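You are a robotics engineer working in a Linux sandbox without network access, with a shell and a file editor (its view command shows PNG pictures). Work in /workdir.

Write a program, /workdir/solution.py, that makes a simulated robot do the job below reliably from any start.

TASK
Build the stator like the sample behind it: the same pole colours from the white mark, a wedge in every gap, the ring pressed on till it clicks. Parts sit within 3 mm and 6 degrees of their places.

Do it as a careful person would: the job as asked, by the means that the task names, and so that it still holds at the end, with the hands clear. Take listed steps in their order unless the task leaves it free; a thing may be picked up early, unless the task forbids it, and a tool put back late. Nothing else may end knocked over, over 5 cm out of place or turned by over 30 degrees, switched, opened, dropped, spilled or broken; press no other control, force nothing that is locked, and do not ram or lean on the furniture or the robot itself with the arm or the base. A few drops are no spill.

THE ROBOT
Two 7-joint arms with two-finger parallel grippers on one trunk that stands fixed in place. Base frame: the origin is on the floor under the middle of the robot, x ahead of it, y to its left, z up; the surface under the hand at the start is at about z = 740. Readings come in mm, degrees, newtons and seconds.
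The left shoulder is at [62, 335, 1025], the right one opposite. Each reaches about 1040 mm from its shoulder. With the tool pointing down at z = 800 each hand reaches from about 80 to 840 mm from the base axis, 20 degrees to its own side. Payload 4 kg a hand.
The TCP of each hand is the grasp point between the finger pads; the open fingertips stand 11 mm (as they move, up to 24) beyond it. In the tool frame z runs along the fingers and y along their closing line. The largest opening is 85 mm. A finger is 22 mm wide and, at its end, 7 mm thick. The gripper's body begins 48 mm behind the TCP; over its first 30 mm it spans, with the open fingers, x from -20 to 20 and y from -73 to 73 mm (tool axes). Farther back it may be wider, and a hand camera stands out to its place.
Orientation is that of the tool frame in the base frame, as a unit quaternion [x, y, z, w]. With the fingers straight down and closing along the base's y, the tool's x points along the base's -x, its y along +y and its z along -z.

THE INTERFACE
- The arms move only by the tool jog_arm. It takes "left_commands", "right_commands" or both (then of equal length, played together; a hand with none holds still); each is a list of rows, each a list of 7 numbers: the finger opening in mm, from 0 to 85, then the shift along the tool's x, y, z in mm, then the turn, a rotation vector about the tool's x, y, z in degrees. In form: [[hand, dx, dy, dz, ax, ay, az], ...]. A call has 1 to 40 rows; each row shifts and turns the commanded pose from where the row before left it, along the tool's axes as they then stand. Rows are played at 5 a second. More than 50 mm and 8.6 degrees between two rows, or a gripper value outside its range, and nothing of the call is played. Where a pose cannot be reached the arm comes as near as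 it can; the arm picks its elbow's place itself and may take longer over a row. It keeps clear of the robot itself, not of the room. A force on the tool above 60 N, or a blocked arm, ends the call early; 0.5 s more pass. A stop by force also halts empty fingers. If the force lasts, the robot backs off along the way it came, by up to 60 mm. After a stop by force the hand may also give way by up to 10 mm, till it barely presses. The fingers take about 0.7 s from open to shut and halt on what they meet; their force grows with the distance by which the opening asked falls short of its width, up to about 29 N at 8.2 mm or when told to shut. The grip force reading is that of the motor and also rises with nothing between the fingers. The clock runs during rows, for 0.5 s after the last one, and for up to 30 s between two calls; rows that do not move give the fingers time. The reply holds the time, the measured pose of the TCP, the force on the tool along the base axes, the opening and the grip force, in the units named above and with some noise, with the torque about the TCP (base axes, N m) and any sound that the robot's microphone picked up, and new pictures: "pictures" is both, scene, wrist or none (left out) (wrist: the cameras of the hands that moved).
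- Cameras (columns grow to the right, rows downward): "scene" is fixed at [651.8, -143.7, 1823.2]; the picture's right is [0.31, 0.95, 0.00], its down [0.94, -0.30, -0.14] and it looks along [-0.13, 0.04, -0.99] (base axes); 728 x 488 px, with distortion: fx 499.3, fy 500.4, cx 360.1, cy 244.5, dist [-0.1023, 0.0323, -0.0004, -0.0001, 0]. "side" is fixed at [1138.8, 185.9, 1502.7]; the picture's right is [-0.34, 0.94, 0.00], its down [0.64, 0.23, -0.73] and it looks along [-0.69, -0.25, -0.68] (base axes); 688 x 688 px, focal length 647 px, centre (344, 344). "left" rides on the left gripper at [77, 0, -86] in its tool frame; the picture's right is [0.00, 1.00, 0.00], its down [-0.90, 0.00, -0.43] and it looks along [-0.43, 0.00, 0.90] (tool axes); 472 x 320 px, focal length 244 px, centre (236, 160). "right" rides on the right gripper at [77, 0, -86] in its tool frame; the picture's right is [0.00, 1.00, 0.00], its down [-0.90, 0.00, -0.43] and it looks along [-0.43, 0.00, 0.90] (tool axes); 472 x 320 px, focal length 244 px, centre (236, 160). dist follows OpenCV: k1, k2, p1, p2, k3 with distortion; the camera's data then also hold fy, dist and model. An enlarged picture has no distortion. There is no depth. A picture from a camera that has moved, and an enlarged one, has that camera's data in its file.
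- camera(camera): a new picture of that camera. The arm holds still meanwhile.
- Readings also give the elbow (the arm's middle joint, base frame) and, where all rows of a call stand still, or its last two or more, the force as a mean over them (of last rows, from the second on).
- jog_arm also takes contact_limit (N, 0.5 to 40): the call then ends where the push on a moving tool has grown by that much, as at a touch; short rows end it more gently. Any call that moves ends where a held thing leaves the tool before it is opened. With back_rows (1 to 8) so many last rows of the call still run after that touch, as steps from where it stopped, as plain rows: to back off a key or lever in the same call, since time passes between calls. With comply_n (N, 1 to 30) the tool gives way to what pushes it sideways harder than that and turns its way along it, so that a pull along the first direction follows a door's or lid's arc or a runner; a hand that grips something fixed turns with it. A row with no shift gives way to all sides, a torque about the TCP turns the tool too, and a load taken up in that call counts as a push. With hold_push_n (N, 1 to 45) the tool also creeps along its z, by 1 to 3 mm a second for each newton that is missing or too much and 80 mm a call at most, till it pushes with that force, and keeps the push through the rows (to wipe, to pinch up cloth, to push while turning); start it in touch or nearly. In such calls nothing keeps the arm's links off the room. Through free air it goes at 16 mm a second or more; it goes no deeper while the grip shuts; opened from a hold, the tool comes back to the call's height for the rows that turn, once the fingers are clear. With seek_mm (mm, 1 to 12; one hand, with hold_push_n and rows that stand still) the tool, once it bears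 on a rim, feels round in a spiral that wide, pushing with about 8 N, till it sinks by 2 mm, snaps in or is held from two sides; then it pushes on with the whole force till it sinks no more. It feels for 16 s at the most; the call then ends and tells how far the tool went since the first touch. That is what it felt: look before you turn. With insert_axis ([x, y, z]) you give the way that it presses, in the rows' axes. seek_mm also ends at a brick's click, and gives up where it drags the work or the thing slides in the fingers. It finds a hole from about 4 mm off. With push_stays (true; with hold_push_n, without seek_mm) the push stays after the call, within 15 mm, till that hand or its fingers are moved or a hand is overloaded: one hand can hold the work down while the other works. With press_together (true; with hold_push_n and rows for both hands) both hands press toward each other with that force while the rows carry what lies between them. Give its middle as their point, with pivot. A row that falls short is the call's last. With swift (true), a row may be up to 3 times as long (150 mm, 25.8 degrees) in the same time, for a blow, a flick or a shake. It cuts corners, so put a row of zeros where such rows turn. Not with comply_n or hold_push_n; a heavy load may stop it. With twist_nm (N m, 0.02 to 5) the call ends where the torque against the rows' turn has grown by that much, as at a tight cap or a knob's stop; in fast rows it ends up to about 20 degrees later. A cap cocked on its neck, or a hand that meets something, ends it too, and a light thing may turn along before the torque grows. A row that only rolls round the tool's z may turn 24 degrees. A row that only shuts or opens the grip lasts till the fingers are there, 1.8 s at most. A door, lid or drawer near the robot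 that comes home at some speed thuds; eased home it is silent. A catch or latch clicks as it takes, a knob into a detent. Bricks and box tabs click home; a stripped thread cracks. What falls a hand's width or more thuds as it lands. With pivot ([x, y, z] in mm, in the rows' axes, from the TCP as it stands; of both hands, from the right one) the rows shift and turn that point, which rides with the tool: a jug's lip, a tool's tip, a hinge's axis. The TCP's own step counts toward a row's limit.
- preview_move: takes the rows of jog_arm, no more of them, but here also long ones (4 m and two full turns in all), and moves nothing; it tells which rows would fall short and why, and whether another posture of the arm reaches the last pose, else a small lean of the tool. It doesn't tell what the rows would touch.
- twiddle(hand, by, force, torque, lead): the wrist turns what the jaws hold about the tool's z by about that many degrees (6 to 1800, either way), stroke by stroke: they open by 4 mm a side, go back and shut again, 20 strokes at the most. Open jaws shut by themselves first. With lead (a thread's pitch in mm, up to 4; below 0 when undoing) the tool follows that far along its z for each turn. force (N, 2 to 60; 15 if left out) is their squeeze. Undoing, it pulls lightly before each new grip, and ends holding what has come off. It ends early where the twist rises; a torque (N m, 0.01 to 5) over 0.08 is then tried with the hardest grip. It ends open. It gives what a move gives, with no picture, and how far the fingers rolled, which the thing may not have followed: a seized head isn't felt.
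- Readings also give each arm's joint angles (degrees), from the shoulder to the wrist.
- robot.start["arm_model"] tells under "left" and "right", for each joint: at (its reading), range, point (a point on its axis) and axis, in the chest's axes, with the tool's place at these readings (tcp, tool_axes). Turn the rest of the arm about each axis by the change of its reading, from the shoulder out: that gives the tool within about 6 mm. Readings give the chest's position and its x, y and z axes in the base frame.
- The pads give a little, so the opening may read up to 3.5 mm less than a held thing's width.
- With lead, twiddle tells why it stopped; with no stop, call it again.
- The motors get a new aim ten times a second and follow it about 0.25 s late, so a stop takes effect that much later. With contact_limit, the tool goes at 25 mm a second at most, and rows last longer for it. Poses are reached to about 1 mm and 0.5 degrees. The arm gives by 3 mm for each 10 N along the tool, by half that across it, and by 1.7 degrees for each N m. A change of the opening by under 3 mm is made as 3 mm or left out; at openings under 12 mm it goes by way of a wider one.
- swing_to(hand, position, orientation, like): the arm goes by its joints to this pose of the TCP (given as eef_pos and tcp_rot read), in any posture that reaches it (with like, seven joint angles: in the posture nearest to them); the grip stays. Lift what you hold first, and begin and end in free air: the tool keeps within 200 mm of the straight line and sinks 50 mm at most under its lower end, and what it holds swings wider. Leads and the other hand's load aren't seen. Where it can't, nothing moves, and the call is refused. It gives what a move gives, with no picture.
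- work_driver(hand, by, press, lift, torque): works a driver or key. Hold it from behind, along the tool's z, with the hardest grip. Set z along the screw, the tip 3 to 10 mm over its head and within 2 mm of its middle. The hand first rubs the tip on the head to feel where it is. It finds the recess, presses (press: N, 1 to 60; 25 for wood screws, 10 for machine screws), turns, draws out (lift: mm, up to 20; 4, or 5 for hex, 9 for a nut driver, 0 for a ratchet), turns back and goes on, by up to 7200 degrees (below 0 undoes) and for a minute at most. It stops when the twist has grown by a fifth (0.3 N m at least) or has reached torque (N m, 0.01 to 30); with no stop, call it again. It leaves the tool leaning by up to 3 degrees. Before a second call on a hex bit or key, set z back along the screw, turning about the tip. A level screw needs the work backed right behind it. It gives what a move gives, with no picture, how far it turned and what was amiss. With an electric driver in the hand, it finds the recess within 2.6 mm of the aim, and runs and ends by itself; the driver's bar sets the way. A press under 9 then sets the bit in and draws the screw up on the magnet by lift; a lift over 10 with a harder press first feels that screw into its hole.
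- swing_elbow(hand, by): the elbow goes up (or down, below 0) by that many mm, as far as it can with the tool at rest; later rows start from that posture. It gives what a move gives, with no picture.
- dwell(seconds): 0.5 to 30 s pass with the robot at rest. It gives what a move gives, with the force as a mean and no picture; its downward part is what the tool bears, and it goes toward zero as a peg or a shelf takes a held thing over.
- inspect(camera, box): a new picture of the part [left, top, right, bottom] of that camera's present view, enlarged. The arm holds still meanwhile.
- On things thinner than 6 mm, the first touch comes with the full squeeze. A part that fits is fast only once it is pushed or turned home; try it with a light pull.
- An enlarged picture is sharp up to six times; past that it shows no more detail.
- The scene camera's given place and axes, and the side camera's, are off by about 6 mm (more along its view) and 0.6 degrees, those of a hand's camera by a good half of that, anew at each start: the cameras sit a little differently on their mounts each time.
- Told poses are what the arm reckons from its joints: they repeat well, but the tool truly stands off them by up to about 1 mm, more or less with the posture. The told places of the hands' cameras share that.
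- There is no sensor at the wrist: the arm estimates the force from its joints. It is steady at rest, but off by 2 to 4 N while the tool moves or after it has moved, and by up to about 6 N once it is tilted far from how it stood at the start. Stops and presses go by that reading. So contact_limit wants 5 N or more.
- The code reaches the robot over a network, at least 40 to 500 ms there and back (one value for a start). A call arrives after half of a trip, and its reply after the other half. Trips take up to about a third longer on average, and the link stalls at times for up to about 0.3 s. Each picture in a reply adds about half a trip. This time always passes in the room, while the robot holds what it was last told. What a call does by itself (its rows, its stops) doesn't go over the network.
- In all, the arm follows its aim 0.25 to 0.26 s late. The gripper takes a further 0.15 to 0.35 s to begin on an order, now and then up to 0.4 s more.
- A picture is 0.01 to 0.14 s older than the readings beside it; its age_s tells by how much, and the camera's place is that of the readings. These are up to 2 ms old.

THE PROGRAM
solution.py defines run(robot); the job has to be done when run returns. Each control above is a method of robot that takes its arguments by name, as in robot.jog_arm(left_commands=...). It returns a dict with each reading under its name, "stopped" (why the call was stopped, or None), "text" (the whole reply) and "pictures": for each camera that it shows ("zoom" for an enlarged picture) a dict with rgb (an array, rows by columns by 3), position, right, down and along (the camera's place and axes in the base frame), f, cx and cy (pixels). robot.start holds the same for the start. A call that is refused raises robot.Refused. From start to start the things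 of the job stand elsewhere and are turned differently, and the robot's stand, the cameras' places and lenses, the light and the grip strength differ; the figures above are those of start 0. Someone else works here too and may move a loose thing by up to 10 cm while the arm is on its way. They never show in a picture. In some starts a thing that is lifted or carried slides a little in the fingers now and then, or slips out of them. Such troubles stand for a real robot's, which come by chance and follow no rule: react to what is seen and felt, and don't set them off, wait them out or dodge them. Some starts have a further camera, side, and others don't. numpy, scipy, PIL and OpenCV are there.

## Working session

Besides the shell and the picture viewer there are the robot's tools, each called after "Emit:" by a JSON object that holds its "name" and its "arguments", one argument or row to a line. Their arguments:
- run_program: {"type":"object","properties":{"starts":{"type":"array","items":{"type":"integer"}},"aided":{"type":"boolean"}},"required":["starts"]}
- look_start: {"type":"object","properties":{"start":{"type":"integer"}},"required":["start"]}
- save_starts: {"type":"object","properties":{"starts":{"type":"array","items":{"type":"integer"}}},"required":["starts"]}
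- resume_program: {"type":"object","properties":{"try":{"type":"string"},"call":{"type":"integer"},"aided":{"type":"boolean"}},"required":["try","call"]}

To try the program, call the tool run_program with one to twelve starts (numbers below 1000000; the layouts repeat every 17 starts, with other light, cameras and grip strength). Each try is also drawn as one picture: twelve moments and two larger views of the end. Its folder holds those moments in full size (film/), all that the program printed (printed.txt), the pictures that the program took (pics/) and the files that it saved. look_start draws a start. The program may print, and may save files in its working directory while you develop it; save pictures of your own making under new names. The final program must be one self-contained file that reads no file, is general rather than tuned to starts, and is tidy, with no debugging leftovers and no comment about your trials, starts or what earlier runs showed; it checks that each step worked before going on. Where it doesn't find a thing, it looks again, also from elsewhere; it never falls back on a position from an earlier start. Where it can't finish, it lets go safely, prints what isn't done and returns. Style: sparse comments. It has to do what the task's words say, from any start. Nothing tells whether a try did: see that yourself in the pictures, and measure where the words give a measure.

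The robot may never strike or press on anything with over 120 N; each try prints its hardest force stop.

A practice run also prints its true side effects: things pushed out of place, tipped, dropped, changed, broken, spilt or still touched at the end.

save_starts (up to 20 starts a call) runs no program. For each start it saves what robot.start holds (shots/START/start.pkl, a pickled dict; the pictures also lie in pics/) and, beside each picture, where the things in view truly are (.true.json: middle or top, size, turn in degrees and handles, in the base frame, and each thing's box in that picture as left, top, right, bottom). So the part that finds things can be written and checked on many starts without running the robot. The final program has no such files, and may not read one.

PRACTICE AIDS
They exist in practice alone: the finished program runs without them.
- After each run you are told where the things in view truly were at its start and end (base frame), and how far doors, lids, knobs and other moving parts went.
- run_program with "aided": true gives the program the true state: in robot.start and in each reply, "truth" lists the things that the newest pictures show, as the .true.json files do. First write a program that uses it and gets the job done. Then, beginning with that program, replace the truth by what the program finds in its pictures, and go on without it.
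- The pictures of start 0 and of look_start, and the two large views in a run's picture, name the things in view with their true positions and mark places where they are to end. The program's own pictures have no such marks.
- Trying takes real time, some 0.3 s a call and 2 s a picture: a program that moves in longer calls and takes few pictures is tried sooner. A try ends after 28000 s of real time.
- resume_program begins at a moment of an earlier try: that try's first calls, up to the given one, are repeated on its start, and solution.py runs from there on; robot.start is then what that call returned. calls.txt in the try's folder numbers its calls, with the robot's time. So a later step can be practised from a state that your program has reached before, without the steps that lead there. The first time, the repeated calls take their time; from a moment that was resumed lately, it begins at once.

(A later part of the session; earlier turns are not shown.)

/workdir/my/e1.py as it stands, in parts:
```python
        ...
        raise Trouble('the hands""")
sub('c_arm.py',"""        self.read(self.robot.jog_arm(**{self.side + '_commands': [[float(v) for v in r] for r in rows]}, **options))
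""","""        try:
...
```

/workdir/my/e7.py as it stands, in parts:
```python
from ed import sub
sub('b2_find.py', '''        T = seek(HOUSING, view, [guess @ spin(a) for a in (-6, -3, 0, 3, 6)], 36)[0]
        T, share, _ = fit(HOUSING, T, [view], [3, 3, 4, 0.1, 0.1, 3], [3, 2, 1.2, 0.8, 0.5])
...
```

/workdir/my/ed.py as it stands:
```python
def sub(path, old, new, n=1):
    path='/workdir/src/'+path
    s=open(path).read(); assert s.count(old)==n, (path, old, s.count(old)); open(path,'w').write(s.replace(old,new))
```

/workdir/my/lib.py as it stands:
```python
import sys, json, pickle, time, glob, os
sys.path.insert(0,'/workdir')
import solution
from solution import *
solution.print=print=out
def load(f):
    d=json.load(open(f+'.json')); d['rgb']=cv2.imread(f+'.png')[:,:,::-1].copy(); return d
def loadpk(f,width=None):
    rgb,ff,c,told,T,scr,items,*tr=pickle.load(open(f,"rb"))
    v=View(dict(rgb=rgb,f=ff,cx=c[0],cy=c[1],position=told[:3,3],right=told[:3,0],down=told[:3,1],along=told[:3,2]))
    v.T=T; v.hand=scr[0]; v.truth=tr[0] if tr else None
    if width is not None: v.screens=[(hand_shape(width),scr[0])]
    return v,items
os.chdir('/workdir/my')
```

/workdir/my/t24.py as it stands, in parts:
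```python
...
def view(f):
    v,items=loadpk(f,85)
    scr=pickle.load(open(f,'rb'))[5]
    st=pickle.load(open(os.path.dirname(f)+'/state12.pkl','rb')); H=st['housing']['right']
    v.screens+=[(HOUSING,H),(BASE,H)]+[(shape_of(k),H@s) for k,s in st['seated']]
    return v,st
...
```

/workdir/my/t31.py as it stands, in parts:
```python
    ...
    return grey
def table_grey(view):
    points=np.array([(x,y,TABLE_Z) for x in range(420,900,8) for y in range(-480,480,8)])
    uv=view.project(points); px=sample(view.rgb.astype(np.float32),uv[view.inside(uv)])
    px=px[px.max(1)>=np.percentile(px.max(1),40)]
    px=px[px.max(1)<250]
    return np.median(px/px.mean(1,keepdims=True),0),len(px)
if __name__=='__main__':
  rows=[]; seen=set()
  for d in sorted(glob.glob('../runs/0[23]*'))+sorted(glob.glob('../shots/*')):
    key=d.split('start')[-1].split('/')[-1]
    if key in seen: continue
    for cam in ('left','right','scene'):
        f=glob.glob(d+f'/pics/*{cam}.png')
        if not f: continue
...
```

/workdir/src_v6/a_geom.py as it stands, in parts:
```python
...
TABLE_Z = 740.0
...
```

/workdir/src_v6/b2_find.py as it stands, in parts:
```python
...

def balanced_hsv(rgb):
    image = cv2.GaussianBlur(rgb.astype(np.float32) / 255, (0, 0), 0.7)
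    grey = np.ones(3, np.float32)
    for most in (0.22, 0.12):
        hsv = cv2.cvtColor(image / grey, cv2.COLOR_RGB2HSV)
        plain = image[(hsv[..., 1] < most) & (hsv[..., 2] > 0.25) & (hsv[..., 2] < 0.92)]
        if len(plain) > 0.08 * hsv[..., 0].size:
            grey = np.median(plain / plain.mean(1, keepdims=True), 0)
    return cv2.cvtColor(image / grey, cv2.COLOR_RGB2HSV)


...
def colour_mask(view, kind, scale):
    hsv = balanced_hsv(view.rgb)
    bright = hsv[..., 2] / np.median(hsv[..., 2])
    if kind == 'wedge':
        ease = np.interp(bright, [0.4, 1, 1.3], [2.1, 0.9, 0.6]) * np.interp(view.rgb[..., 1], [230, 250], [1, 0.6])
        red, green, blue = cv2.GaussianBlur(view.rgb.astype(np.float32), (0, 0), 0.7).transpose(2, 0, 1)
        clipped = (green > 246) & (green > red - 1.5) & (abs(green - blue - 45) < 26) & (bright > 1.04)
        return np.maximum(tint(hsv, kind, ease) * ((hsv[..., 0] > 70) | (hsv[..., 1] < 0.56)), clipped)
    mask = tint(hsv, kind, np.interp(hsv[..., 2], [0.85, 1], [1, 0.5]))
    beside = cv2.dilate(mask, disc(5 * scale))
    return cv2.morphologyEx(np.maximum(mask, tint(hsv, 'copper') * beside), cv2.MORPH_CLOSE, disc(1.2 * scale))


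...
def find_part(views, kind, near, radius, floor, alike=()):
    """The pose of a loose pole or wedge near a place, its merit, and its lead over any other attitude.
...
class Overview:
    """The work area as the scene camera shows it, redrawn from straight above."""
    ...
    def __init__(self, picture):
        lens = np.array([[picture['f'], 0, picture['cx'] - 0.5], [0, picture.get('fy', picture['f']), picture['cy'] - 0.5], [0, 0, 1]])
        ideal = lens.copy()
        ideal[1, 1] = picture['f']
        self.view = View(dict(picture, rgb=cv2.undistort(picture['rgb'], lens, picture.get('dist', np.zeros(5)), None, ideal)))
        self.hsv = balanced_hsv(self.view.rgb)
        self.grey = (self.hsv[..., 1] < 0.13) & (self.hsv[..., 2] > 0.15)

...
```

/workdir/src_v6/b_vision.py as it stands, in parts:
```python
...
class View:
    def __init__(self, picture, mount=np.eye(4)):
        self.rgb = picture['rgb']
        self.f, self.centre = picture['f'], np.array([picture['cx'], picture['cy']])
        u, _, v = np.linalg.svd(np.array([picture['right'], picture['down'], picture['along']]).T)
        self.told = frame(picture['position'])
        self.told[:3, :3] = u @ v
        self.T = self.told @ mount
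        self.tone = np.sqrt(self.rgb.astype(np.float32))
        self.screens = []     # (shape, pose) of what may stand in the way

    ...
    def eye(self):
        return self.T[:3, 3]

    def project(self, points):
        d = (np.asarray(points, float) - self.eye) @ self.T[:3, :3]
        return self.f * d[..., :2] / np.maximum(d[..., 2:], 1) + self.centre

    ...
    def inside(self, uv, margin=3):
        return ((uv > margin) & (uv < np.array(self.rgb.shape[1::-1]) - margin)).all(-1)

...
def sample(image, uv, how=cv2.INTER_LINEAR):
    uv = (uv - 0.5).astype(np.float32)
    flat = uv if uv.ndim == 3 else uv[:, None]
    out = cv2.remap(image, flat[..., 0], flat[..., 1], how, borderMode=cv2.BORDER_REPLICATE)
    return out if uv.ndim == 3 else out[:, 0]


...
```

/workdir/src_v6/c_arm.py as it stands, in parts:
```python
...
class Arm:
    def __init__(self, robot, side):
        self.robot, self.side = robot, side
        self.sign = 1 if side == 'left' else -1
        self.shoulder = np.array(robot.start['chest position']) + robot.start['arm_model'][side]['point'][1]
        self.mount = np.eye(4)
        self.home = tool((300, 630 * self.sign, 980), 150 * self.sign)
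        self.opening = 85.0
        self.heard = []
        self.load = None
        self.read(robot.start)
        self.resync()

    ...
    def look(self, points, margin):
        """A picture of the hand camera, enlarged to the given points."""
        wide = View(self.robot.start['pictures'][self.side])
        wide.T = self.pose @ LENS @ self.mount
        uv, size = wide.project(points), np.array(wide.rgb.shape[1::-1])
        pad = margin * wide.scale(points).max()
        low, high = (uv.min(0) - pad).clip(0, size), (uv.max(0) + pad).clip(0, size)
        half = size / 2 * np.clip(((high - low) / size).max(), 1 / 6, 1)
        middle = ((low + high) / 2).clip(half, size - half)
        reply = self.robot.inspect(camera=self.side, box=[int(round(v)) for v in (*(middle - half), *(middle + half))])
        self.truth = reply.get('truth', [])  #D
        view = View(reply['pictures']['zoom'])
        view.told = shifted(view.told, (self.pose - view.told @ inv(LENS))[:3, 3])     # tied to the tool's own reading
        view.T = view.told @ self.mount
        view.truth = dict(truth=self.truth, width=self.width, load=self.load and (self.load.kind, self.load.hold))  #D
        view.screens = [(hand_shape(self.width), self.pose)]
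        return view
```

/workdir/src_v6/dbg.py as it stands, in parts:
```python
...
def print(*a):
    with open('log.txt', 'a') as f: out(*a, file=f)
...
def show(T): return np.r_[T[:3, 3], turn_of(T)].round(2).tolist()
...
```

```bash
cd /workdir/my; export OMP_NUM_THREADS=1; python - <<'E'
from ed import sub
sub('b_vision.py',"def __init__(self, picture, mount=np.eye(4)):\n        self.rgb = picture['rgb']","def __init__(self, picture, grey=np.ones(3)):\n        self.rgb, self.grey = picture['rgb'], grey")
sub('b_vision.py',"self.T = self.told @ mount\n        self.tone","self.T = self.told\n        self.tone")
sub('b2_find.py','''def balanced_hsv(rgb):
    image = cv2.GaussianBlur(rgb.astype(np.float32) / 255, (0, 0), 0.7)
    grey = np.ones(3, np.float32)
''','''def table_grey(view):
    """The camera's colour cast, as the bare table shows it."""
    uv = view.project([(x, y, TABLE_Z) for x in range(420, 900, 8) for y in range(-480, 480, 8)])
    pixels = sample(view.rgb.astype(np.float32), uv)[view.inside(uv)]
    value = pixels.max(1)
    pixels = pixels[(value >= np.percentile(np.r_[value, 255], 40)) & (value > 20) & (value < 250)]
    return np.median(pixels / pixels.mean(1, keepdims=True), 0) if len(pixels) > 100 else np.ones(3)


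def balanced_hsv(view):
    image = cv2.GaussianBlur(view.rgb.astype(np.float32) / 255, (0, 0), 0.7)
    grey = np.float32(view.grey)
''')
sub('b2_find.py',"hsv = balanced_hsv(view.rgb)","hsv = balanced_hsv(view)",2)
sub('b2_find.py',"self.hsv = balanced_hsv(self.view.rgb)","self.view.grey = table_grey(self.view)\n        self.hsv = balanced_hsv(self.view)")
sub('c_arm.py',"        self.mount = np.eye(4)\n","        self.mount = np.eye(4)\n        self.grey = table_grey(View(robot.start['pictures'][side]))\n")
sub('c_arm.py',"view = View(reply['pictures']['zoom'])","view = View(reply['pictures']['zoom'], self.grey)")
E
cd ..; ./build.sh; cd my; sed -n 155,205p ../runs/031_start1031/log.txt | cut -c1-190; ls ../runs/031_start1031/pics | head -5
```

```text
    found [(0.66, 0), (0.67, 0), (0.63, 0), (0.63, 90), (0.6, 0), (0.62, 90), (0.59, 90)]
  locate wedge [524.71, -399.11, 739.05, 0.0, -0.0, 53.27] 0.67 0.01 
      -> 36 find
    found [(0.63, 2), (0.54, 1), (0.48, 2), (0.65, 1), (0.63, 3), (0.64, 1), (0.6, 2)]
  locate wedge [512.66, -397.25, 734.17, 0.99, 0.89, -29.24] 0.65 0.0 
      -> 37 find
  locate wedge False 0.0 0.0 False
      -> 38 find
TROUBLE no wedge is to be seen at 519, -397 [(34.4, []), (85.1, [])]
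Trying again: no wedge is to be seen at 519, -397
survey [-16.  10.] [908. -39.] [('w', 519, -250), ('w', 569, -215), ('w', 499, -135), ('w', 519, -398), ('w', 546, -340), ('w', 719, -425), ('w', 489, 535), ('r', 719, -288)]
wedge to 30 by right from [ 519. -250.] t 441.5
    found [(0.84, 0), (0.69, 90), (0.74, 0), (0.8, 0), (0.67, 0), (0.65, 90), (0.64, 90)]
  locate wedge [507.5, -248.16, 739.0, 0.01, 0.0, -9.86] 0.84 0.04 
      -> 39 find
  plan right 0.0 w 23.2 tilt 0 0 twist 114 -38 goal [608. -97. 753.] 0
  hover [507.42, -248.26, 738.97, -0.0, 0.01, -9.73] 0.91 0.72 
      -> 40 hover
  grip True 22.9 [-0.5  0.8  0.2] [-0.21, -0.28, 1.12, 0.21, -0.09, 0.0] 462.8
  predicted  469.4
    held [(0.95, 0.4, 0.7)]
  measure [-0.42, -0.05, 0.1, 0.26, 0.51, -0.42] 0.95 H [-0.22, -0.22, -0.07, 0.0, -0.0, -0.03] 0.94 22.9 [-0.3  0.5  0.6] 
      -> 41 held
  entry [0.06, 1.55, 71.44, 0.15, 0.35, -0.35]
  down True 32.9 [0.29, 0.39, 33.24, -0.13, -0.14, 0.23] [ 0.3 -0.5 -0.2] 22.9
  seated [-0.08, -0.1, 0.3, 0.08, -0.18, 0.11] 1.0 1  []
      -> 42 seated
wedge to 90 by right from [ 499. -135.] t 479.2
    found [(0.91, 0), (0.77, 0), (0.71, 0), (0.91, 0), (0.7, 0), (0.72, 0), (0.75, 0)]
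  locate wedge [492.48, -129.92, 739.12, 0.01, 0.01, -85.54] 0.91 0.14 
      -> 43 find
  plan right 0.0 w 23.2 tilt 0 0 twist -96 -94 goal [ 654. -123.  753.] 0
  hover [492.83, -130.02, 739.23, 0.01, 0.0, -84.3] 0.75 0.92 
      -> 44 hover
  grip True 22.9 [-0.5 -0.3  0.6] [-0.29, -0.1, -1.02, -0.36, 0.06, 0.21] 496.4
  predicted  499.7
    held [(0.84, 0.4, 0.8)]
  measure [0.33, 0.14, 0.22, 0.32, -0.14, 0.76] 0.84 H [-0.18, 0.03, -0.18, 0.01, -0.01, -0.01] 0.86 22.9 [-1.8  2.   0.4] 
      -> 45 held
  entry [0.26, -0.42, 72.35, -0.05, -0.02, 0.02]
  down True 31.0 [0.43, 0.17, 31.25, -0.01, -0.18, 0.02] [ 0.3 -0.4 -0.3] 22.9
  seated [-0.02, 0.03, 0.19, -0.05, -0.02, 0.02] 1.0 1  []
      -> 46 seated
  seated [0.03, 0.01, 0.09, -0.02, 0.06, 0.03] 1.0 1  []
      -> 47 seated
TROUBLE the wedge is not in its seat [(34.4, []), (84.7, [])]
Trying again: the wedge is not in its seat
survey [-16.  10.] [908. -39.] [('w', 569, -215), ('w', 519, -398), ('w', 544, -340), ('w', 719, -425), ('w', 489, 535), ('r', 719, -288)]
wedge to 90 by right from [654. -70.] t 519.0
  seated [-0.01, -0.04, 0.22, 0.07, -0.03, 0.02] 1.0 1  []
      -> 48 seated
000_left.json
000_left.png
000_right.json
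000_right.png
000_scene.json
```

```bash
cd /workdir/my; export OMP_NUM_THREADS=1; cat > t32.py <<'E'
from lib import *
d='../runs/031_start1031/'
g=table_grey(View(load(d+'pics/000_right'))); print(g, table_grey(View(load(d+'pics/000_left'))), Overview(load(d+'pics/000_scene')).view.grey)
ims=[]
for n in (36,37,38,39,44,46):
    v,items=loadpk(glob.glob(d+'d%03d_*.pkl'%n)[0],85)
    row=[v.rgb[:,:,::-1]]
    for gg in (np.ones(3),g):
        v.grey=gg
        row.append(cv2.cvtColor((colour_mask(v,'wedge',2.5)*255).astype(np.uint8),cv2.COLOR_GRAY2BGR))
    ims.append(np.hstack(row))
    if n in (36,37,38): 
        P,m,l=find_part([v],'wedge',np.array([519,-397,767.]),26,739); print(n,P is not None and show(P),m,l)
cv2.imwrite('o.jpg',cv2.resize(np.vstack(ims),None,fx=.6,fy=.6))
E
python t32.py
```

```text
Traceback (most recent call last):
  File "/workdir/my/t32.py", line 3, in <module>
    g=table_grey(View(load(d+'pics/000_right'))); print(g, table_grey(View(load(d+'pics/000_left'))), Overview(load(d+'pics/000_scene')).view.grey)
                                                                                                      ~~~~~~~~^^^^^^^^^^^^^^^^^^^^^^^^^^
  File "/workdir/solution.py", line 796, in __init__
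    self.view = View(dict(picture, rgb=cv2.undistort(picture['rgb'], lens, picture.get('dist', np.zeros(5)), None, ideal)))
                                       ~~~~~~~~~~~~~^^^^^^^^^^^^^^^^^^^^^^^^^^^^^^^^^^^^^^^^^^^^^^^^^^^^^^^^^^^^^^^^^^^^^
cv2.error: OpenCV(4.12.0) :-1: error: (-5:Bad argument) in function 'undistort'
> Overload resolution failed:
>  - distCoeffs is not a numpy array, neither a scalar
>  - Expected Ptr<cv::UMat> for argument 'distCoeffs'
```

View /workdir/my/o.jpg

```text
The path /workdir/my/o.jpg does not exist. Please provide a valid path.
```

```bash
cd /workdir/my; export OMP_NUM_THREADS=1; python - <<'E'
from ed import sub
sub('b2_find.py',"""        self.view = View(dict(picture, rgb=cv2.undistort(picture['rgb'], lens, picture.get('dist', np.zeros(5)), None, ideal)))
""","""        distortion = np.array(picture.get('dist', np.zeros(5)), float)
        self.view = View(dict(picture, rgb=cv2.undistort(picture['rgb'], lens, distortion, None, ideal)))
""")
E
../build.sh; python t32.py
```

```text
[1.1379322 1.0058138 0.8566156] [0.97117907 1.0297543  0.9994492 ] [0.9997591 1.0344267 0.9671153]
    found [(0.74, 0), (0.89, 0), (0.79, 0), (0.71, 0), (0.69, 90), (0.74, 0), (0.68, 90)]
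36 [515.08, -397.54, 739.04, 0.0, -0.0, -150.63] 0.89273435 0.10229522
    found [(0.94, 0), (0.74, 0), (0.74, 0), (0.94, 0), (0.75, 0), (0.7, 0), (0.73, 0)]
37 [514.77, -397.24, 739.02, -0.01, 0.0, -150.2] 0.9386122 0.1846227
    found [(0.85, 0), (0.77, 0), (0.76, 0), (0.71, 0), (0.71, 0), (0.66, 0), (0.71, 0)]
38 [515.42, -397.12, 739.04, -0.01, -0.0, -154.35] 0.84733325 0.07318771
```

View /workdir/my/o.jpg

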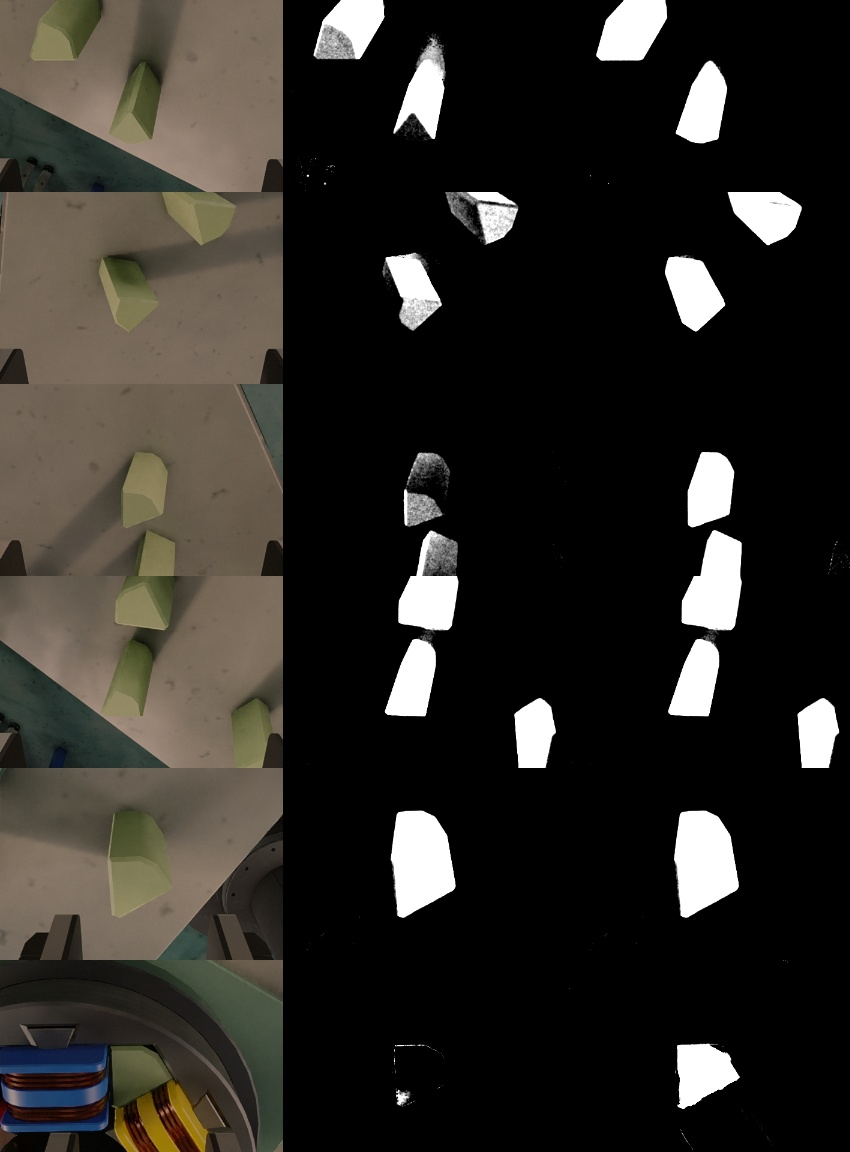

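Emit:
{"name": "run_program", "arguments": {
  "starts": [1031,1033,1034,1035,1036,1037,1038,1039,1040,1041,1042,1043],
  "aided": false
}}

```text
start 1031: the program ran to its end; ended at 705 s after 288 calls; force stops 0; side effects: none; picture: runs/032_start1031/film.png
truly, at the start (base frame, mm): red pole middle [689.0, 185.0, 773.0], turned -82.0 degrees; coil wedge middle [493.0, -130.0, 766.0], turned -83.0 degrees; yellow pole middle [546.0, 128.0, 773.0], turned 31.0 degrees; coil wedge middle [539.0, -339.0, 766.0], turned -25.0 degrees; blue pole middle [520.0, 227.0, 773.0], turned 173.0 degrees; coil wedge middle [516.0, -398.0, 766.0], turned -151.0 degrees; red pole middle [714.0, 247.0, 773.0], turned -18.0 degrees; coil wedge middle [508.0, -248.0, 766.0], turned -10.0 degrees; yellow pole middle [744.0, 51.0, 773.0], turned -115.0 degrees; coil wedge middle [563.0, -215.0, 766.0], turned 100.0 degrees; blue pole middle [624.0, 210.0, 773.0], turned 42.0 degrees; coil wedge middle [716.0, -425.0, 766.0], turned -97.0 degrees; locking ring middle [715.0, -289.0, 756.0], turned -83.0 degrees
truly, at the end (base frame, mm): red pole middle [608.0, -70.0, 787.0], turned -180.0 degrees; coil wedge middle [701.0, -97.0, 780.0], turned -31.0 degrees; yellow pole middle [631.0, -111.0, 787.0], turned -119.0 degrees; coil wedge middle [701.0, -43.0, 780.0], turned 29.0 degrees; blue pole middle [678.0, -111.0, 787.0], turned -59.0 degrees; coil wedge middle [608.0, -97.0, 780.0], turned -149.0 degrees; red pole middle [703.0, -70.0, 787.0], turned -1.0 degrees; coil wedge middle [655.0, -124.0, 780.0], turned -90.0 degrees; yellow pole middle [678.0, -29.0, 787.0], turned 59.0 degrees; coil wedge middle [655.0, -17.0, 780.0], turned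 90.0 degrees; blue pole middle [631.0, -28.0, 787.0], turned 120.0 degrees; coil wedge middle [608.0, -43.0, 780.0], turned 150.0 degrees; locking ring middle [655.0, -70.0, 817.0], turned 90.0 degrees
Done: poles and wedges are seated and the ring has clicked. ['155 red pole is no longer wh'] 1

start 1033: the program ran to its end; ended at 571 s after 263 calls; force stops 0; side effects: none; picture: runs/032_start1033/film.png
truly, at the start (base frame, mm): red pole middle [740.0, 278.0, 773.0], turned -76.0 degrees; coil wedge middle [542.0, -183.0, 766.0], turned -55.0 degrees; yellow pole middle [611.0, 193.0, 773.0], turned -4.0 degrees; coil wedge middle [490.0, -216.0, 766.0], turned -46.0 degrees; blue pole middle [622.0, 327.0, 773.0], turned -68.0 degrees; coil wedge middle [507.0, -313.0, 766.0], turned -52.0 degrees; red pole middle [806.0, 301.0, 773.0], turned 115.0 degrees; coil wedge middle [641.0, -212.0, 766.0], turned 0.0 degrees; yellow pole middle [699.0, 154.0, 773.0], turned 113.0 degrees; coil wedge middle [669.0, -314.0, 766.0], turned 120.0 degrees; blue pole middle [537.0, 126.0, 773.0], turned -172.0 degrees; coil wedge middle [545.0, -256.0, 766.0], turned -153.0 degrees; locking ring middle [798.0, -234.0, 756.0], turned -78.0 degrees
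truly, at the end (base frame, mm): red pole middle [607.0, -20.0, 787.0], turned 180.0 degrees; coil wedge middle [701.0, 7.0, 780.0], turned 30.0 degrees; yellow pole middle [631.0, -61.0, 787.0], turned -120.0 degrees; coil wedge middle [608.0, -47.0, 780.0], turned -150.0 degrees; blue pole middle [631.0, 21.0, 787.0], turned 120.0 degrees; coil wedge middle [655.0, -72.0, 780.0], turned -90.0 degrees; red pole middle [702.0, -20.0, 787.0], turned 1.0 degrees; coil wedge middle [655.0, 33.0, 780.0], turned 89.0 degrees; yellow pole middle [679.0, 21.0, 787.0], turned 60.0 degrees; coil wedge middle [608.0, 7.0, 780.0], turned 150.0 degrees; blue pole middle [679.0, -61.0, 787.0], turned -60.0 degrees; coil wedge middle [702.0, -47.0, 780.0], turned -29.0 degrees; locking ring middle [655.0, -20.0, 817.0], turned -91.0 degrees
Done: poles and wedges are seated and the ring has clicked. [] 0

start 1034: the program ran to its end; ended at 714 s after 266 calls; force stops 0; side effects: none; picture: runs/032_start1034/film.png
truly, at the start (base frame, mm): red pole middle [712.0, 163.0, 773.0], turned -51.0 degrees; coil wedge middle [515.0, -314.0, 766.0], turned -58.0 degrees; yellow pole middle [499.0, -15.0, 773.0], turned 24.0 degrees; coil wedge middle [508.0, -393.0, 766.0], turned -20.0 degrees; blue pole middle [500.0, 153.0, 773.0], turned -162.0 degrees; coil wedge middle [597.0, -500.0, 766.0], turned 167.0 degrees; red pole middle [666.0, 228.0, 773.0], turned 102.0 degrees; coil wedge middle [649.0, -322.0, 766.0], turned -106.0 degrees; yellow pole middle [602.0, 75.0, 773.0], turned -55.0 degrees; coil wedge middle [565.0, -351.0, 766.0], turned 116.0 degrees; blue pole middle [530.0, 63.0, 773.0], turned -174.0 degrees; coil wedge middle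 [673.0, -407.0, 766.0], turned 76.0 degrees; locking ring middle [849.0, -299.0, 756.0], turned -44.0 degrees
truly, at the end (base frame, mm): red pole middle [607.0, -120.0, 787.0], turned 180.0 degrees; coil wedge middle [655.0, -174.0, 780.0], turned -89.0 degrees; yellow pole middle [631.0, -161.0, 787.0], turned -119.0 degrees; coil wedge middle [608.0, -147.0, 780.0], turned -149.0 degrees; blue pole middle [631.0, -79.0, 787.0], turned 120.0 degrees; coil wedge middle [701.0, -93.0, 780.0], turned 30.0 degrees; red pole middle [703.0, -120.0, 787.0], turned 0.0 degrees; coil wedge middle [655.0, -67.0, 780.0], turned 90.0 degrees; yellow pole middle [679.0, -79.0, 787.0], turned 60.0 degrees; coil wedge middle [702.0, -146.0, 780.0], turned -30.0 degrees; blue pole middle [678.0, -161.0, 787.0], turned -59.0 degrees; coil wedge middle [608.0, -94.0, 780.0], turned 150.0 degrees; locking ring middle [655.0, -120.0, 817.0], turned 91.0 degrees
Done: poles and wedges are seated and the ring has clicked. ['342 blue pole cannot be grip'] 1

start 1035: the program ran to its end; ended at 664 s after 280 calls; force stops 0; side effects: none; picture: runs/032_start1035/film.png
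truly, at the start (base frame, mm): red pole middle [710.0, 181.0, 773.0], turned -101.0 degrees; coil wedge middle [529.0, -260.0, 766.0], turned -85.0 degrees; yellow pole middle [605.0, 96.0, 773.0], turned 41.0 degrees; coil wedge middle [485.0, -332.0, 766.0], turned -57.0 degrees; blue pole middle [642.0, 187.0, 773.0], turned 173.0 degrees; coil wedge middle [638.0, -312.0, 766.0], turned -160.0 degrees; red pole middle [633.0, 320.0, 773.0], turned -131.0 degrees; coil wedge middle [583.0, -273.0, 766.0], turned -35.0 degrees; yellow pole middle [742.0, 110.0, 773.0], turned -97.0 degrees; coil wedge middle [555.0, -214.0, 766.0], turned 167.0 degrees; blue pole middle [526.0, 81.0, 773.0], turned 136.0 degrees; coil wedge middle [678.0, -396.0, 766.0], turned -120.0 degrees; locking ring middle [858.0, -294.0, 756.0], turned -50.0 degrees
truly, at the end (base frame, mm): red pole middle [607.0, -70.0, 787.0], turned -179.0 degrees; coil wedge middle [655.0, -124.0, 780.0], turned -91.0 degrees; yellow pole middle [631.0, -111.0, 787.0], turned -119.0 degrees; coil wedge middle [609.0, -96.0, 780.0], turned -148.0 degrees; blue pole middle [679.0, -111.0, 787.0], turned -61.0 degrees; coil wedge middle [655.0, -16.0, 780.0], turned 90.0 degrees; red pole middle [703.0, -70.0, 787.0], turned -1.0 degrees; coil wedge middle [702.0, -43.0, 780.0], turned 30.0 degrees; yellow pole middle [679.0, -28.0, 787.0], turned 60.0 degrees; coil wedge middle [702.0, -97.0, 780.0], turned -30.0 degrees; blue pole middle [631.0, -29.0, 787.0], turned 120.0 degrees; coil wedge middle [609.0, -43.0, 780.0], turned 150.0 degrees; locking ring middle [655.0, -70.0, 817.0], turned -90.0 degrees
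Done: poles and wedges are seated and the ring has clicked. [] 0

start 1036: the program ran to its end; ended at 805 s after 308 calls; force stops 0; side effects: none; picture: runs/032_start1036/film.png
truly, at the start (base frame, mm): red pole middle [692.0, 290.0, 773.0], turned -58.0 degrees; coil wedge middle [443.0, -65.0, 766.0], turned -122.0 degrees; yellow pole middle [493.0, 181.0, 773.0], turned 31.0 degrees; coil wedge middle [417.0, -127.0, 766.0], turned -39.0 degrees; blue pole middle [574.0, 315.0, 773.0], turned -140.0 degrees; coil wedge middle [414.0, -207.0, 766.0], turned 84.0 degrees; red pole middle [718.0, 368.0, 773.0], turned 100.0 degrees; coil wedge middle [582.0, -95.0, 766.0], turned -16.0 degrees; yellow pole middle [611.0, 162.0, 773.0], turned -105.0 degrees; coil wedge middle [547.0, -252.0, 766.0], turned 36.0 degrees; blue pole middle [489.0, 305.0, 773.0], turned -168.0 degrees; coil wedge middle [484.0, -205.0, 766.0], turned -128.0 degrees; locking ring middle [681.0, -238.0, 756.0], turned -166.0 degrees; sample stator middle [790.0, 31.0, 815.0], turned -126.0 degrees
truly, at the end (base frame, mm): red pole middle [602.0, 30.0, 787.0], turned 0.0 degrees; coil wedge middle [602.0, 57.0, 780.0], turned 30.0 degrees; yellow pole middle [531.0, -11.0, 787.0], turned -120.0 degrees; coil wedge middle [555.0, -24.0, 780.0], turned -89.0 degrees; blue pole middle [531.0, 72.0, 787.0], turned 119.0 degrees; coil wedge middle [508.0, 3.0, 780.0], turned -151.0 degrees; red pole middle [507.0, 29.0, 787.0], turned 179.0 degrees; coil wedge middle [509.0, 57.0, 780.0], turned 148.0 degrees; yellow pole middle [579.0, 71.0, 787.0], turned 61.0 degrees; coil wedge middle [555.0, 83.0, 780.0], turned 89.0 degrees; blue pole middle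 [579.0, -11.0, 787.0], turned -60.0 degrees; coil wedge middle [602.0, 3.0, 780.0], turned -30.0 degrees; locking ring middle [555.0, 30.0, 817.0], turned -89.0 degrees
Done: poles and wedges are seated and the ring has clicked. ['285 yellow pole slipped out '] 3

start 1037: the program ran to its end; ended at 1066 s after 449 calls; force stops 0; side effects: none; picture: runs/032_start1037/film.png
truly, at the start (base frame, mm): red pole middle [645.0, 89.0, 773.0], turned -60.0 degrees; coil wedge middle [383.0, -382.0, 766.0], turned -93.0 degrees; yellow pole middle [415.0, -97.0, 773.0], turned -172.0 degrees; coil wedge middle [414.0, -307.0, 766.0], turned -86.0 degrees; blue pole middle [412.0, 75.0, 773.0], turned 157.0 degrees; coil wedge middle [396.0, -506.0, 766.0], turned 164.0 degrees; red pole middle [628.0, 213.0, 773.0], turned 143.0 degrees; coil wedge middle [428.0, -370.0, 766.0], turned -9.0 degrees; yellow pole middle [507.0, -13.0, 773.0], turned 60.0 degrees; coil wedge middle [500.0, -286.0, 766.0], turned 76.0 degrees; blue pole middle [514.0, 109.0, 773.0], turned 163.0 degrees; coil wedge middle [496.0, -476.0, 766.0], turned -138.0 degrees; locking ring middle [693.0, -388.0, 756.0], turned -112.0 degrees
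truly, at the end (base frame, mm): red pole middle [507.0, -170.0, 787.0], turned 180.0 degrees; coil wedge middle [509.0, -197.0, 780.0], turned -149.0 degrees; yellow pole middle [531.0, -211.0, 787.0], turned -119.0 degrees; coil wedge middle [555.0, -224.0, 780.0], turned -89.0 degrees; blue pole middle [578.0, -211.0, 787.0], turned -59.0 degrees; coil wedge middle [555.0, -117.0, 780.0], turned 90.0 degrees; red pole middle [603.0, -170.0, 787.0], turned 0.0 degrees; coil wedge middle [601.0, -196.0, 780.0], turned -30.0 degrees; yellow pole middle [579.0, -129.0, 787.0], turned 60.0 degrees; coil wedge middle [508.0, -143.0, 780.0], turned 151.0 degrees; blue pole middle [531.0, -129.0, 787.0], turned 120.0 degrees; coil wedge middle [602.0, -143.0, 780.0], turned 30.0 degrees; locking ring middle [555.0, -170.0, 817.0], turned 90.0 degrees
Done: poles and wedges are seated and the ring has clicked. ['111 blue pole slipped out of', '485 wedge slipped out of the', '554 wedge slipped out of the', '599 wedge slipped out of the', '776 wedge slipped out of the', '856 grip on the wedge is not'] 9

start 1038: the program ran to its end; ended at 687 s after 316 calls; force stops 0; side effects: none; picture: runs/032_start1038/film.png
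truly, at the start (base frame, mm): red pole middle [784.0, 124.0, 773.0], turned -62.0 degrees; coil wedge middle [639.0, -301.0, 766.0], turned 65.0 degrees; yellow pole middle [715.0, -49.0, 773.0], turned 40.0 degrees; coil wedge middle [491.0, -334.0, 766.0], turned -87.0 degrees; blue pole middle [489.0, 201.0, 773.0], turned 156.0 degrees; coil wedge middle [504.0, -433.0, 766.0], turned -141.0 degrees; red pole middle [629.0, 214.0, 773.0], turned 97.0 degrees; coil wedge middle [580.0, -314.0, 766.0], turned 8.0 degrees; yellow pole middle [781.0, -9.0, 773.0], turned -95.0 degrees; coil wedge middle [587.0, -401.0, 766.0], turned 62.0 degrees; blue pole middle [576.0, -23.0, 773.0], turned 161.0 degrees; coil wedge middle [606.0, -500.0, 766.0], turned -89.0 degrees; locking ring middle [741.0, -461.0, 756.0], turned 177.0 degrees
truly, at the end (base frame, mm): red pole middle [703.0, -170.0, 787.0], turned -1.0 degrees; coil wedge middle [609.0, -143.0, 780.0], turned 149.0 degrees; yellow pole middle [631.0, -211.0, 787.0], turned -120.0 degrees; coil wedge middle [608.0, -197.0, 780.0], turned -150.0 degrees; blue pole middle [678.0, -212.0, 787.0], turned -58.0 degrees; coil wedge middle [655.0, -224.0, 780.0], turned -88.0 degrees; red pole middle [607.0, -170.0, 787.0], turned -180.0 degrees; coil wedge middle [702.0, -197.0, 780.0], turned -30.0 degrees; yellow pole middle [679.0, -129.0, 787.0], turned 61.0 degrees; coil wedge middle [702.0, -143.0, 780.0], turned 29.0 degrees; blue pole middle [631.0, -129.0, 787.0], turned 121.0 degrees; coil wedge middle [655.0, -116.0, 780.0], turned 90.0 degrees; locking ring middle [655.0, -170.0, 817.0], turned -90.0 degrees
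Done: poles and wedges are seated and the ring has clicked. [] 1

start 1039: the program ran to its end; ended at 652 s after 279 calls; force stops 0; side effects: none; picture: runs/032_start1039/film.png
truly, at the start (base frame, mm): red pole middle [605.0, 231.0, 773.0], turned -109.0 degrees; coil wedge middle [391.0, -169.0, 766.0], turned 96.0 degrees; yellow pole middle [413.0, 184.0, 773.0], turned 44.0 degrees; coil wedge middle [395.0, -219.0, 766.0], turned -49.0 degrees; blue pole middle [407.0, 348.0, 773.0], turned -156.0 degrees; coil wedge middle [409.0, -288.0, 766.0], turned 156.0 degrees; red pole middle [650.0, 361.0, 773.0], turned 69.0 degrees; coil wedge middle [462.0, -147.0, 766.0], turned -21.0 degrees; yellow pole middle [634.0, 140.0, 773.0], turned -71.0 degrees; coil wedge middle [476.0, -263.0, 766.0], turned -101.0 degrees; blue pole middle [411.0, 261.0, 773.0], turned -167.0 degrees; coil wedge middle [542.0, -242.0, 766.0], turned -142.0 degrees; locking ring middle [679.0, -287.0, 756.0], turned -84.0 degrees
truly, at the end (base frame, mm): red pole middle [603.0, -21.0, 787.0], turned 1.0 degrees; coil wedge middle [602.0, -47.0, 780.0], turned -30.0 degrees; yellow pole middle [531.0, -61.0, 787.0], turned -120.0 degrees; coil wedge middle [555.0, -74.0, 780.0], turned -90.0 degrees; blue pole middle [579.0, -62.0, 787.0], turned -59.0 degrees; coil wedge middle [509.0, -47.0, 780.0], turned -150.0 degrees; red pole middle [507.0, -20.0, 787.0], turned 180.0 degrees; coil wedge middle [555.0, 34.0, 780.0], turned 91.0 degrees; yellow pole middle [579.0, 21.0, 787.0], turned 61.0 degrees; coil wedge middle [602.0, 6.0, 780.0], turned 31.0 degrees; blue pole middle [531.0, 21.0, 787.0], turned 119.0 degrees; coil wedge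 middle [508.0, 6.0, 780.0], turned 150.0 degrees; locking ring middle [555.0, -20.0, 817.0], turned 91.0 degrees
Done: poles and wedges are seated and the ring has clicked. ['161 grip on the red pole is '] 1

start 1040: the program ran to its end; ended at 582 s after 279 calls; force stops 0; side effects: none; picture: runs/032_start1040/film.png
truly, at the start (base frame, mm): red pole middle [691.0, 189.0, 773.0], turned -62.0 degrees; coil wedge middle [546.0, -156.0, 766.0], turned -103.0 degrees; yellow pole middle [573.0, 131.0, 773.0], turned 29.0 degrees; coil wedge middle [632.0, -365.0, 766.0], turned -34.0 degrees; blue pole middle [525.0, 300.0, 773.0], turned -159.0 degrees; coil wedge middle [636.0, -433.0, 766.0], turned -146.0 degrees; red pole middle [710.0, 315.0, 773.0], turned 65.0 degrees; coil wedge middle [686.0, -192.0, 766.0], turned -1.0 degrees; yellow pole middle [700.0, 79.0, 773.0], turned -174.0 degrees; coil wedge middle [590.0, -206.0, 766.0], turned 104.0 degrees; blue pole middle [484.0, 124.0, 773.0], turned 155.0 degrees; coil wedge middle [606.0, -307.0, 766.0], turned -140.0 degrees; locking ring middle [840.0, -214.0, 756.0], turned -78.0 degrees
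truly, at the end (base frame, mm): red pole middle [608.0, -70.0, 787.0], turned 179.0 degrees; coil wedge middle [609.0, -97.0, 780.0], turned -150.0 degrees; yellow pole middle [631.0, -112.0, 787.0], turned -120.0 degrees; coil wedge middle [701.0, -44.0, 780.0], turned 30.0 degrees; blue pole middle [678.0, -111.0, 787.0], turned -60.0 degrees; coil wedge middle [655.0, -17.0, 780.0], turned 90.0 degrees; red pole middle [703.0, -70.0, 787.0], turned 0.0 degrees; coil wedge middle [609.0, -43.0, 780.0], turned 150.0 degrees; yellow pole middle [679.0, -28.0, 787.0], turned 60.0 degrees; coil wedge middle [702.0, -97.0, 780.0], turned -30.0 degrees; blue pole middle [631.0, -28.0, 787.0], turned 120.0 degrees; coil wedge middle [655.0, -123.0, 780.0], turned -90.0 degrees; locking ring middle [655.0, -70.0, 817.0], turned -90.0 degrees
Done: poles and wedges are seated and the ring has clicked. [] 1

start 1041: the program ran to its end; ended at 971 s after 398 calls; force stops 0; side effects: none; picture: runs/032_start1041/film.png
truly, at the start (base frame, mm): red pole middle [741.0, 187.0, 773.0], turned -98.0 degrees; coil wedge middle [497.0, -216.0, 766.0], turned -71.0 degrees; yellow pole middle [502.0, 70.0, 773.0], turned 7.0 degrees; coil wedge middle [482.0, -271.0, 766.0], turned -68.0 degrees; blue pole middle [549.0, 243.0, 773.0], turned 158.0 degrees; coil wedge middle [490.0, -412.0, 766.0], turned -85.0 degrees; red pole middle [716.0, 300.0, 773.0], turned -3.0 degrees; coil wedge middle [537.0, -329.0, 766.0], turned -1.0 degrees; yellow pole middle [731.0, 42.0, 773.0], turned -65.0 degrees; coil wedge middle [536.0, -269.0, 766.0], turned -121.0 degrees; blue pole middle [583.0, 171.0, 773.0], turned 176.0 degrees; coil wedge middle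 [555.0, -483.0, 766.0], turned -108.0 degrees; locking ring middle [733.0, -302.0, 756.0], turned -61.0 degrees
truly, at the end (base frame, mm): red pole middle [608.0, -120.0, 787.0], turned -179.0 degrees; coil wedge middle [701.0, -147.0, 780.0], turned -29.0 degrees; yellow pole middle [631.0, -161.0, 787.0], turned -120.0 degrees; coil wedge middle [609.0, -146.0, 780.0], turned -150.0 degrees; blue pole middle [631.0, -79.0, 787.0], turned 120.0 degrees; coil wedge middle [655.0, -174.0, 780.0], turned -90.0 degrees; red pole middle [703.0, -120.0, 787.0], turned 0.0 degrees; coil wedge middle [701.0, -94.0, 780.0], turned 30.0 degrees; yellow pole middle [679.0, -79.0, 787.0], turned 60.0 degrees; coil wedge middle [655.0, -66.0, 780.0], turned 90.0 degrees; blue pole middle [678.0, -161.0, 787.0], turned -59.0 degrees; coil wedge middle [608.0, -93.0, 780.0], turned 151.0 degrees; locking ring middle [655.0, -120.0, 817.0], turned 90.0 degrees
Done: poles and wedges are seated and the ring has clicked. ['155 red pole slipped out of ', '277 red pole slipped out of '] 4

start 1042: the program ran to its end; ended at 676 s after 287 calls; force stops 0; side effects: none; picture: runs/032_start1042/film.png
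truly, at the start (base frame, mm): red pole middle [667.0, 176.0, 773.0], turned -162.0 degrees; coil wedge middle [583.0, -395.0, 766.0], turned -51.0 degrees; yellow pole middle [518.0, 79.0, 773.0], turned -9.0 degrees; coil wedge middle [480.0, -303.0, 766.0], turned -74.0 degrees; blue pole middle [530.0, 240.0, 773.0], turned -165.0 degrees; coil wedge middle [441.0, -415.0, 766.0], turned -160.0 degrees; red pole middle [605.0, 155.0, 773.0], turned 86.0 degrees; coil wedge middle [455.0, -237.0, 766.0], turned 17.0 degrees; yellow pole middle [671.0, 50.0, 773.0], turned -108.0 degrees; coil wedge middle [527.0, -367.0, 766.0], turned 69.0 degrees; blue pole middle [596.0, 41.0, 773.0], turned 169.0 degrees; coil wedge middle [637.0, -496.0, 766.0], turned 23.0 degrees; locking ring middle [731.0, -294.0, 756.0], turned -50.0 degrees
truly, at the end (base frame, mm): red pole middle [558.0, -120.0, 787.0], turned 180.0 degrees; coil wedge middle [605.0, -66.0, 780.0], turned 90.0 degrees; yellow pole middle [581.0, -162.0, 787.0], turned -121.0 degrees; coil wedge middle [651.0, -147.0, 780.0], turned -29.0 degrees; blue pole middle [581.0, -78.0, 787.0], turned 120.0 degrees; coil wedge middle [558.0, -147.0, 780.0], turned -150.0 degrees; red pole middle [653.0, -120.0, 787.0], turned 1.0 degrees; coil wedge middle [605.0, -174.0, 780.0], turned -89.0 degrees; yellow pole middle [629.0, -79.0, 787.0], turned 60.0 degrees; coil wedge middle [652.0, -94.0, 780.0], turned 31.0 degrees; blue pole middle [629.0, -161.0, 787.0], turned -59.0 degrees; coil wedge middle [559.0, -94.0, 780.0], turned 150.0 degrees; locking ring middle [605.0, -120.0, 817.0], turned 90.0 degrees
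Done: poles and wedges are seated and the ring has clicked. [] 0

start 1043: the program ran to its end; ended at 540 s after 257 calls; force stops 0; side effects: none; picture: runs/032_start1043/film.png
truly, at the start (base frame, mm): red pole middle [583.0, 205.0, 773.0], turned -121.0 degrees; coil wedge middle [416.0, -137.0, 766.0], turned -85.0 degrees; yellow pole middle [389.0, 114.0, 773.0], turned -175.0 degrees; coil wedge middle [412.0, -232.0, 766.0], turned -58.0 degrees; blue pole middle [420.0, 298.0, 773.0], turned 178.0 degrees; coil wedge middle [419.0, -393.0, 766.0], turned -72.0 degrees; red pole middle [519.0, 283.0, 773.0], turned 28.0 degrees; coil wedge middle [471.0, -252.0, 766.0], turned -19.0 degrees; yellow pole middle [598.0, 73.0, 773.0], turned -124.0 degrees; coil wedge middle [401.0, -282.0, 766.0], turned 73.0 degrees; blue pole middle [498.0, 151.0, 773.0], turned 157.0 degrees; coil wedge middle [509.0, -318.0, 766.0], turned -83.0 degrees; locking ring middle [650.0, -320.0, 756.0], turned -87.0 degrees
truly, at the end (base frame, mm): red pole middle [508.0, -70.0, 787.0], turned -180.0 degrees; coil wedge middle [601.0, -43.0, 780.0], turned 30.0 degrees; yellow pole middle [531.0, -111.0, 787.0], turned -119.0 degrees; coil wedge middle [601.0, -96.0, 780.0], turned -30.0 degrees; blue pole middle [578.0, -111.0, 787.0], turned -59.0 degrees; coil wedge middle [555.0, -124.0, 780.0], turned -90.0 degrees; red pole middle [603.0, -70.0, 787.0], turned 0.0 degrees; coil wedge middle [555.0, -16.0, 780.0], turned 90.0 degrees; yellow pole middle [579.0, -28.0, 787.0], turned 60.0 degrees; coil wedge middle [509.0, -96.0, 780.0], turned -150.0 degrees; blue pole middle [531.0, -28.0, 787.0], turned 120.0 degrees; coil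 wedge middle [508.0, -43.0, 780.0], turned 150.0 degrees; locking ring middle [555.0, -70.0, 817.0], turned 90.0 degrees
Done: poles and wedges are seated and the ring has clicked. [] 0
```

```bash
cd /workdir/runs; grep -n "TROUBLE" 032_*/log.txt | cut -c1-150; echo; n=$(grep -n "cannot be grip" 032_start1034/log.txt | head -1 | cut -d: -f1); sed -n "$((n-16)),$((n+30))p" 032_start1034/log.txt | cut -c1-200
```

```text
032_start1031/log.txt:52:TROUBLE the red pole is no longer where it was seen [(42.9, []), (85.1, [])]
032_start1034/log.txt:121:TROUBLE the blue pole cannot be gripped [(34.8, []), (85.1, [])]
032_start1036/log.txt:82:TROUBLE no yellow pole is to be seen at 602, 163 [(85.2, []), (85.2, [])]
032_start1036/log.txt:99:TROUBLE the yellow pole slipped out of the fingers [(0.0, []), (85.2, [])]
032_start1036/log.txt:107:TROUBLE no yellow pole is to be seen at 555, 30 [(85.2, []), (85.2, [])]
032_start1037/log.txt:31:TROUBLE the blue pole slipped out of the fingers [(85.2, []), (0.0, ['heard: thud'])]
032_start1037/log.txt:208:TROUBLE the wedge slipped out of the fingers [(34.4, []), (0.0, ['heard: thud'])]
032_start1037/log.txt:232:TROUBLE the wedge slipped out of the fingers [(34.4, []), (0.0, [])]
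032_start1037/log.txt:245:TROUBLE no wedge is to be seen at 554, -170 [(84.8, []), (0.0, [])]
032_start1037/log.txt:257:TROUBLE the wedge slipped out of the fingers [(84.8, []), (0.0, [])]
032_start1037/log.txt:269:TROUBLE no wedge is to be seen at 554, -170 [(84.8, []), (84.8, [])]
032_start1037/log.txt:316:TROUBLE the wedge slipped out of the fingers [(84.8, []), (0.0, [])]
032_start1037/log.txt:327:TROUBLE no wedge is to be seen at 554, -170 [(84.8, []), (0.0, [])]
032_start1037/log.txt:346:TROUBLE the grip on the wedge is not right [(84.8, []), (36.8, [])]
032_start1038/log.txt:59:TROUBLE no blue pole is to be seen at 570, -29 [(85.2, []), (85.2, [])]
032_start1039/log.txt:54:TROUBLE the grip on the red pole is not right [(42.5, []), (85.1, [])]
032_start1040/log.txt:43:TROUBLE no blue pole is to be seen at 485, 123 [(85.1, []), (85.1, [])]
032_start1041/log.txt:50:TROUBLE the red pole slipped out of the fingers [(0.0, []), (34.8, [])]
032_start1041/log.txt:60:TROUBLE no red pole is to be seen at 655, -120 [(0.0, []), (85.2, [])]
032_start1041/log.txt:98:TROUBLE the red pole slipped out of the fingers [(0.0, []), (85.2, [])]
032_start1041/log.txt:109:TROUBLE no red pole is to be seen at 655, -120 [(85.2, []), (85.2, [])]

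  measure [0.1, 0.26, 0.68, -0.02, -0.54, -0.68] 0.92 H [-0.43, -0.17, 0.44, -0.0, 0.01, 0.02] 0.88 25.3 [ 0.1  0.3 -2.8] 
      -> 24 held
  entry [-1.18, 0.32, 69.87, -0.07, -0.05, 0.52]
  down True 2 [1.14, 0.87, 1.88, 0.1, -0.18, 0.11] [-1.9 -1.5 -2.3] 25.3
  seated [-0.13, 0.12, -0.29, -0.26, 0.09, -0.16] 0.98 1  []
      -> 25 seated
blue to -60 by right from [494. 158.] t 244.8
    found [(0.79, 0), (0.55, 0), (0.51, 0), (0.48, 0), (0.49, 90), (0.47, 90), (0.5, 90)]
  locate blue [500.26, 152.63, 740.41, 0.01, 0.0, -161.84] 0.79 0.28 
      -> 26 find
    tail 1.0
  no plan right 20 0 0
  no plan right 76 0 0
  no plan left 76 0 0
  no plan right 76 0 0
  no plan left 76 0 0
TROUBLE the blue pole cannot be gripped [(34.8, []), (85.1, [])]
Trying again: the blue pole cannot be gripped
survey [12.  6.] [847.  19.] [('b', 492, 156), ('b', 522, 136), ('w', 567, -352), ('w', 520, -312), ('w', 650, -326), ('w', 510, -394), ('w', 597, -499), ('w', 674, -404), ('r', 854, -302)]
blue to -60 by left from [492. 156.] t 335.0
    found [(0.89, 0), (0.71, 90), (0.85, 0), (0.68, 0), (0.63, 0), (0.58, 90), (0.63, 0)]
  locate blue [501.71, 153.42, 740.0, 0.01, 0.01, -162.29] 0.89 0.17 
      -> 27 find
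    tail 0.0
    found [(0.87, 0), (0.71, 13), (0.79, 1), (0.57, 84), (0.54, 15), (0.58, 0), (0.5, 49)]
  locate blue [501.63, 153.56, 740.39, 0.01, 0.01, -162.47] 0.87 0.29 
      -> 28 find
    tail 0.98
  plan left 17.0 w 24.8 tilt 24 24 twist -17 -78 goal [632. -78. 754.] 0
  hover [501.56, 152.78, 740.25, 0.02, 0.01, -162.14] 0.95 0.88 
      -> 29 hover
  grip True 25.3 [0.6 1.  0.7] [-0.98, 0.13, -1.19, 0.07, -0.45, 0.2] 392.2
  predicted  397.1
    held [(0.9, 0.7, 0.5)]
  measure [0.03, 0.46, 0.54, -0.39, 0.15, 0.34] 0.9 H [0.17, 0.45, -0.08, -0.01, -0.0, -0.04] 0.9 25.3 [-1.   0.9 -2.2] 
      -> 30 held
  entry [0.98, -0.23, 71.16, -0.23, 0.03, 0.06]
  down True 2 [0.64, 1.49, 1.89, 0.33, -0.59, 0.16] [-4.1  0.6 -1. ] 25.3
  seated [0.14, 0.19, -0.53, -0.34, -0.08, -0.26] 0.94 1  []
      -> 31 seated
wedge to 30 by right from [ 510. -394.] t 354.2
    found [(0.87, 0), (0.8, 0), (0.77, 0), (0.73, 0), (0.7, 90), (0.68, 90), (0.74, 0)]
  locate wedge [508.01, -391.84, 740.13, 0.0, 0.0, -23.85] 0.87 0.07 
      -> 32 find
  plan right 0.0 w 23.2 tilt 0 0 twist 118 -33 goal [ 609. -147.  754.] 0
  hover [507.56, -392.6, 740.03, 0.0, 0.01, -21.05] 0.99 0.94 
      -> 33 hover
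```

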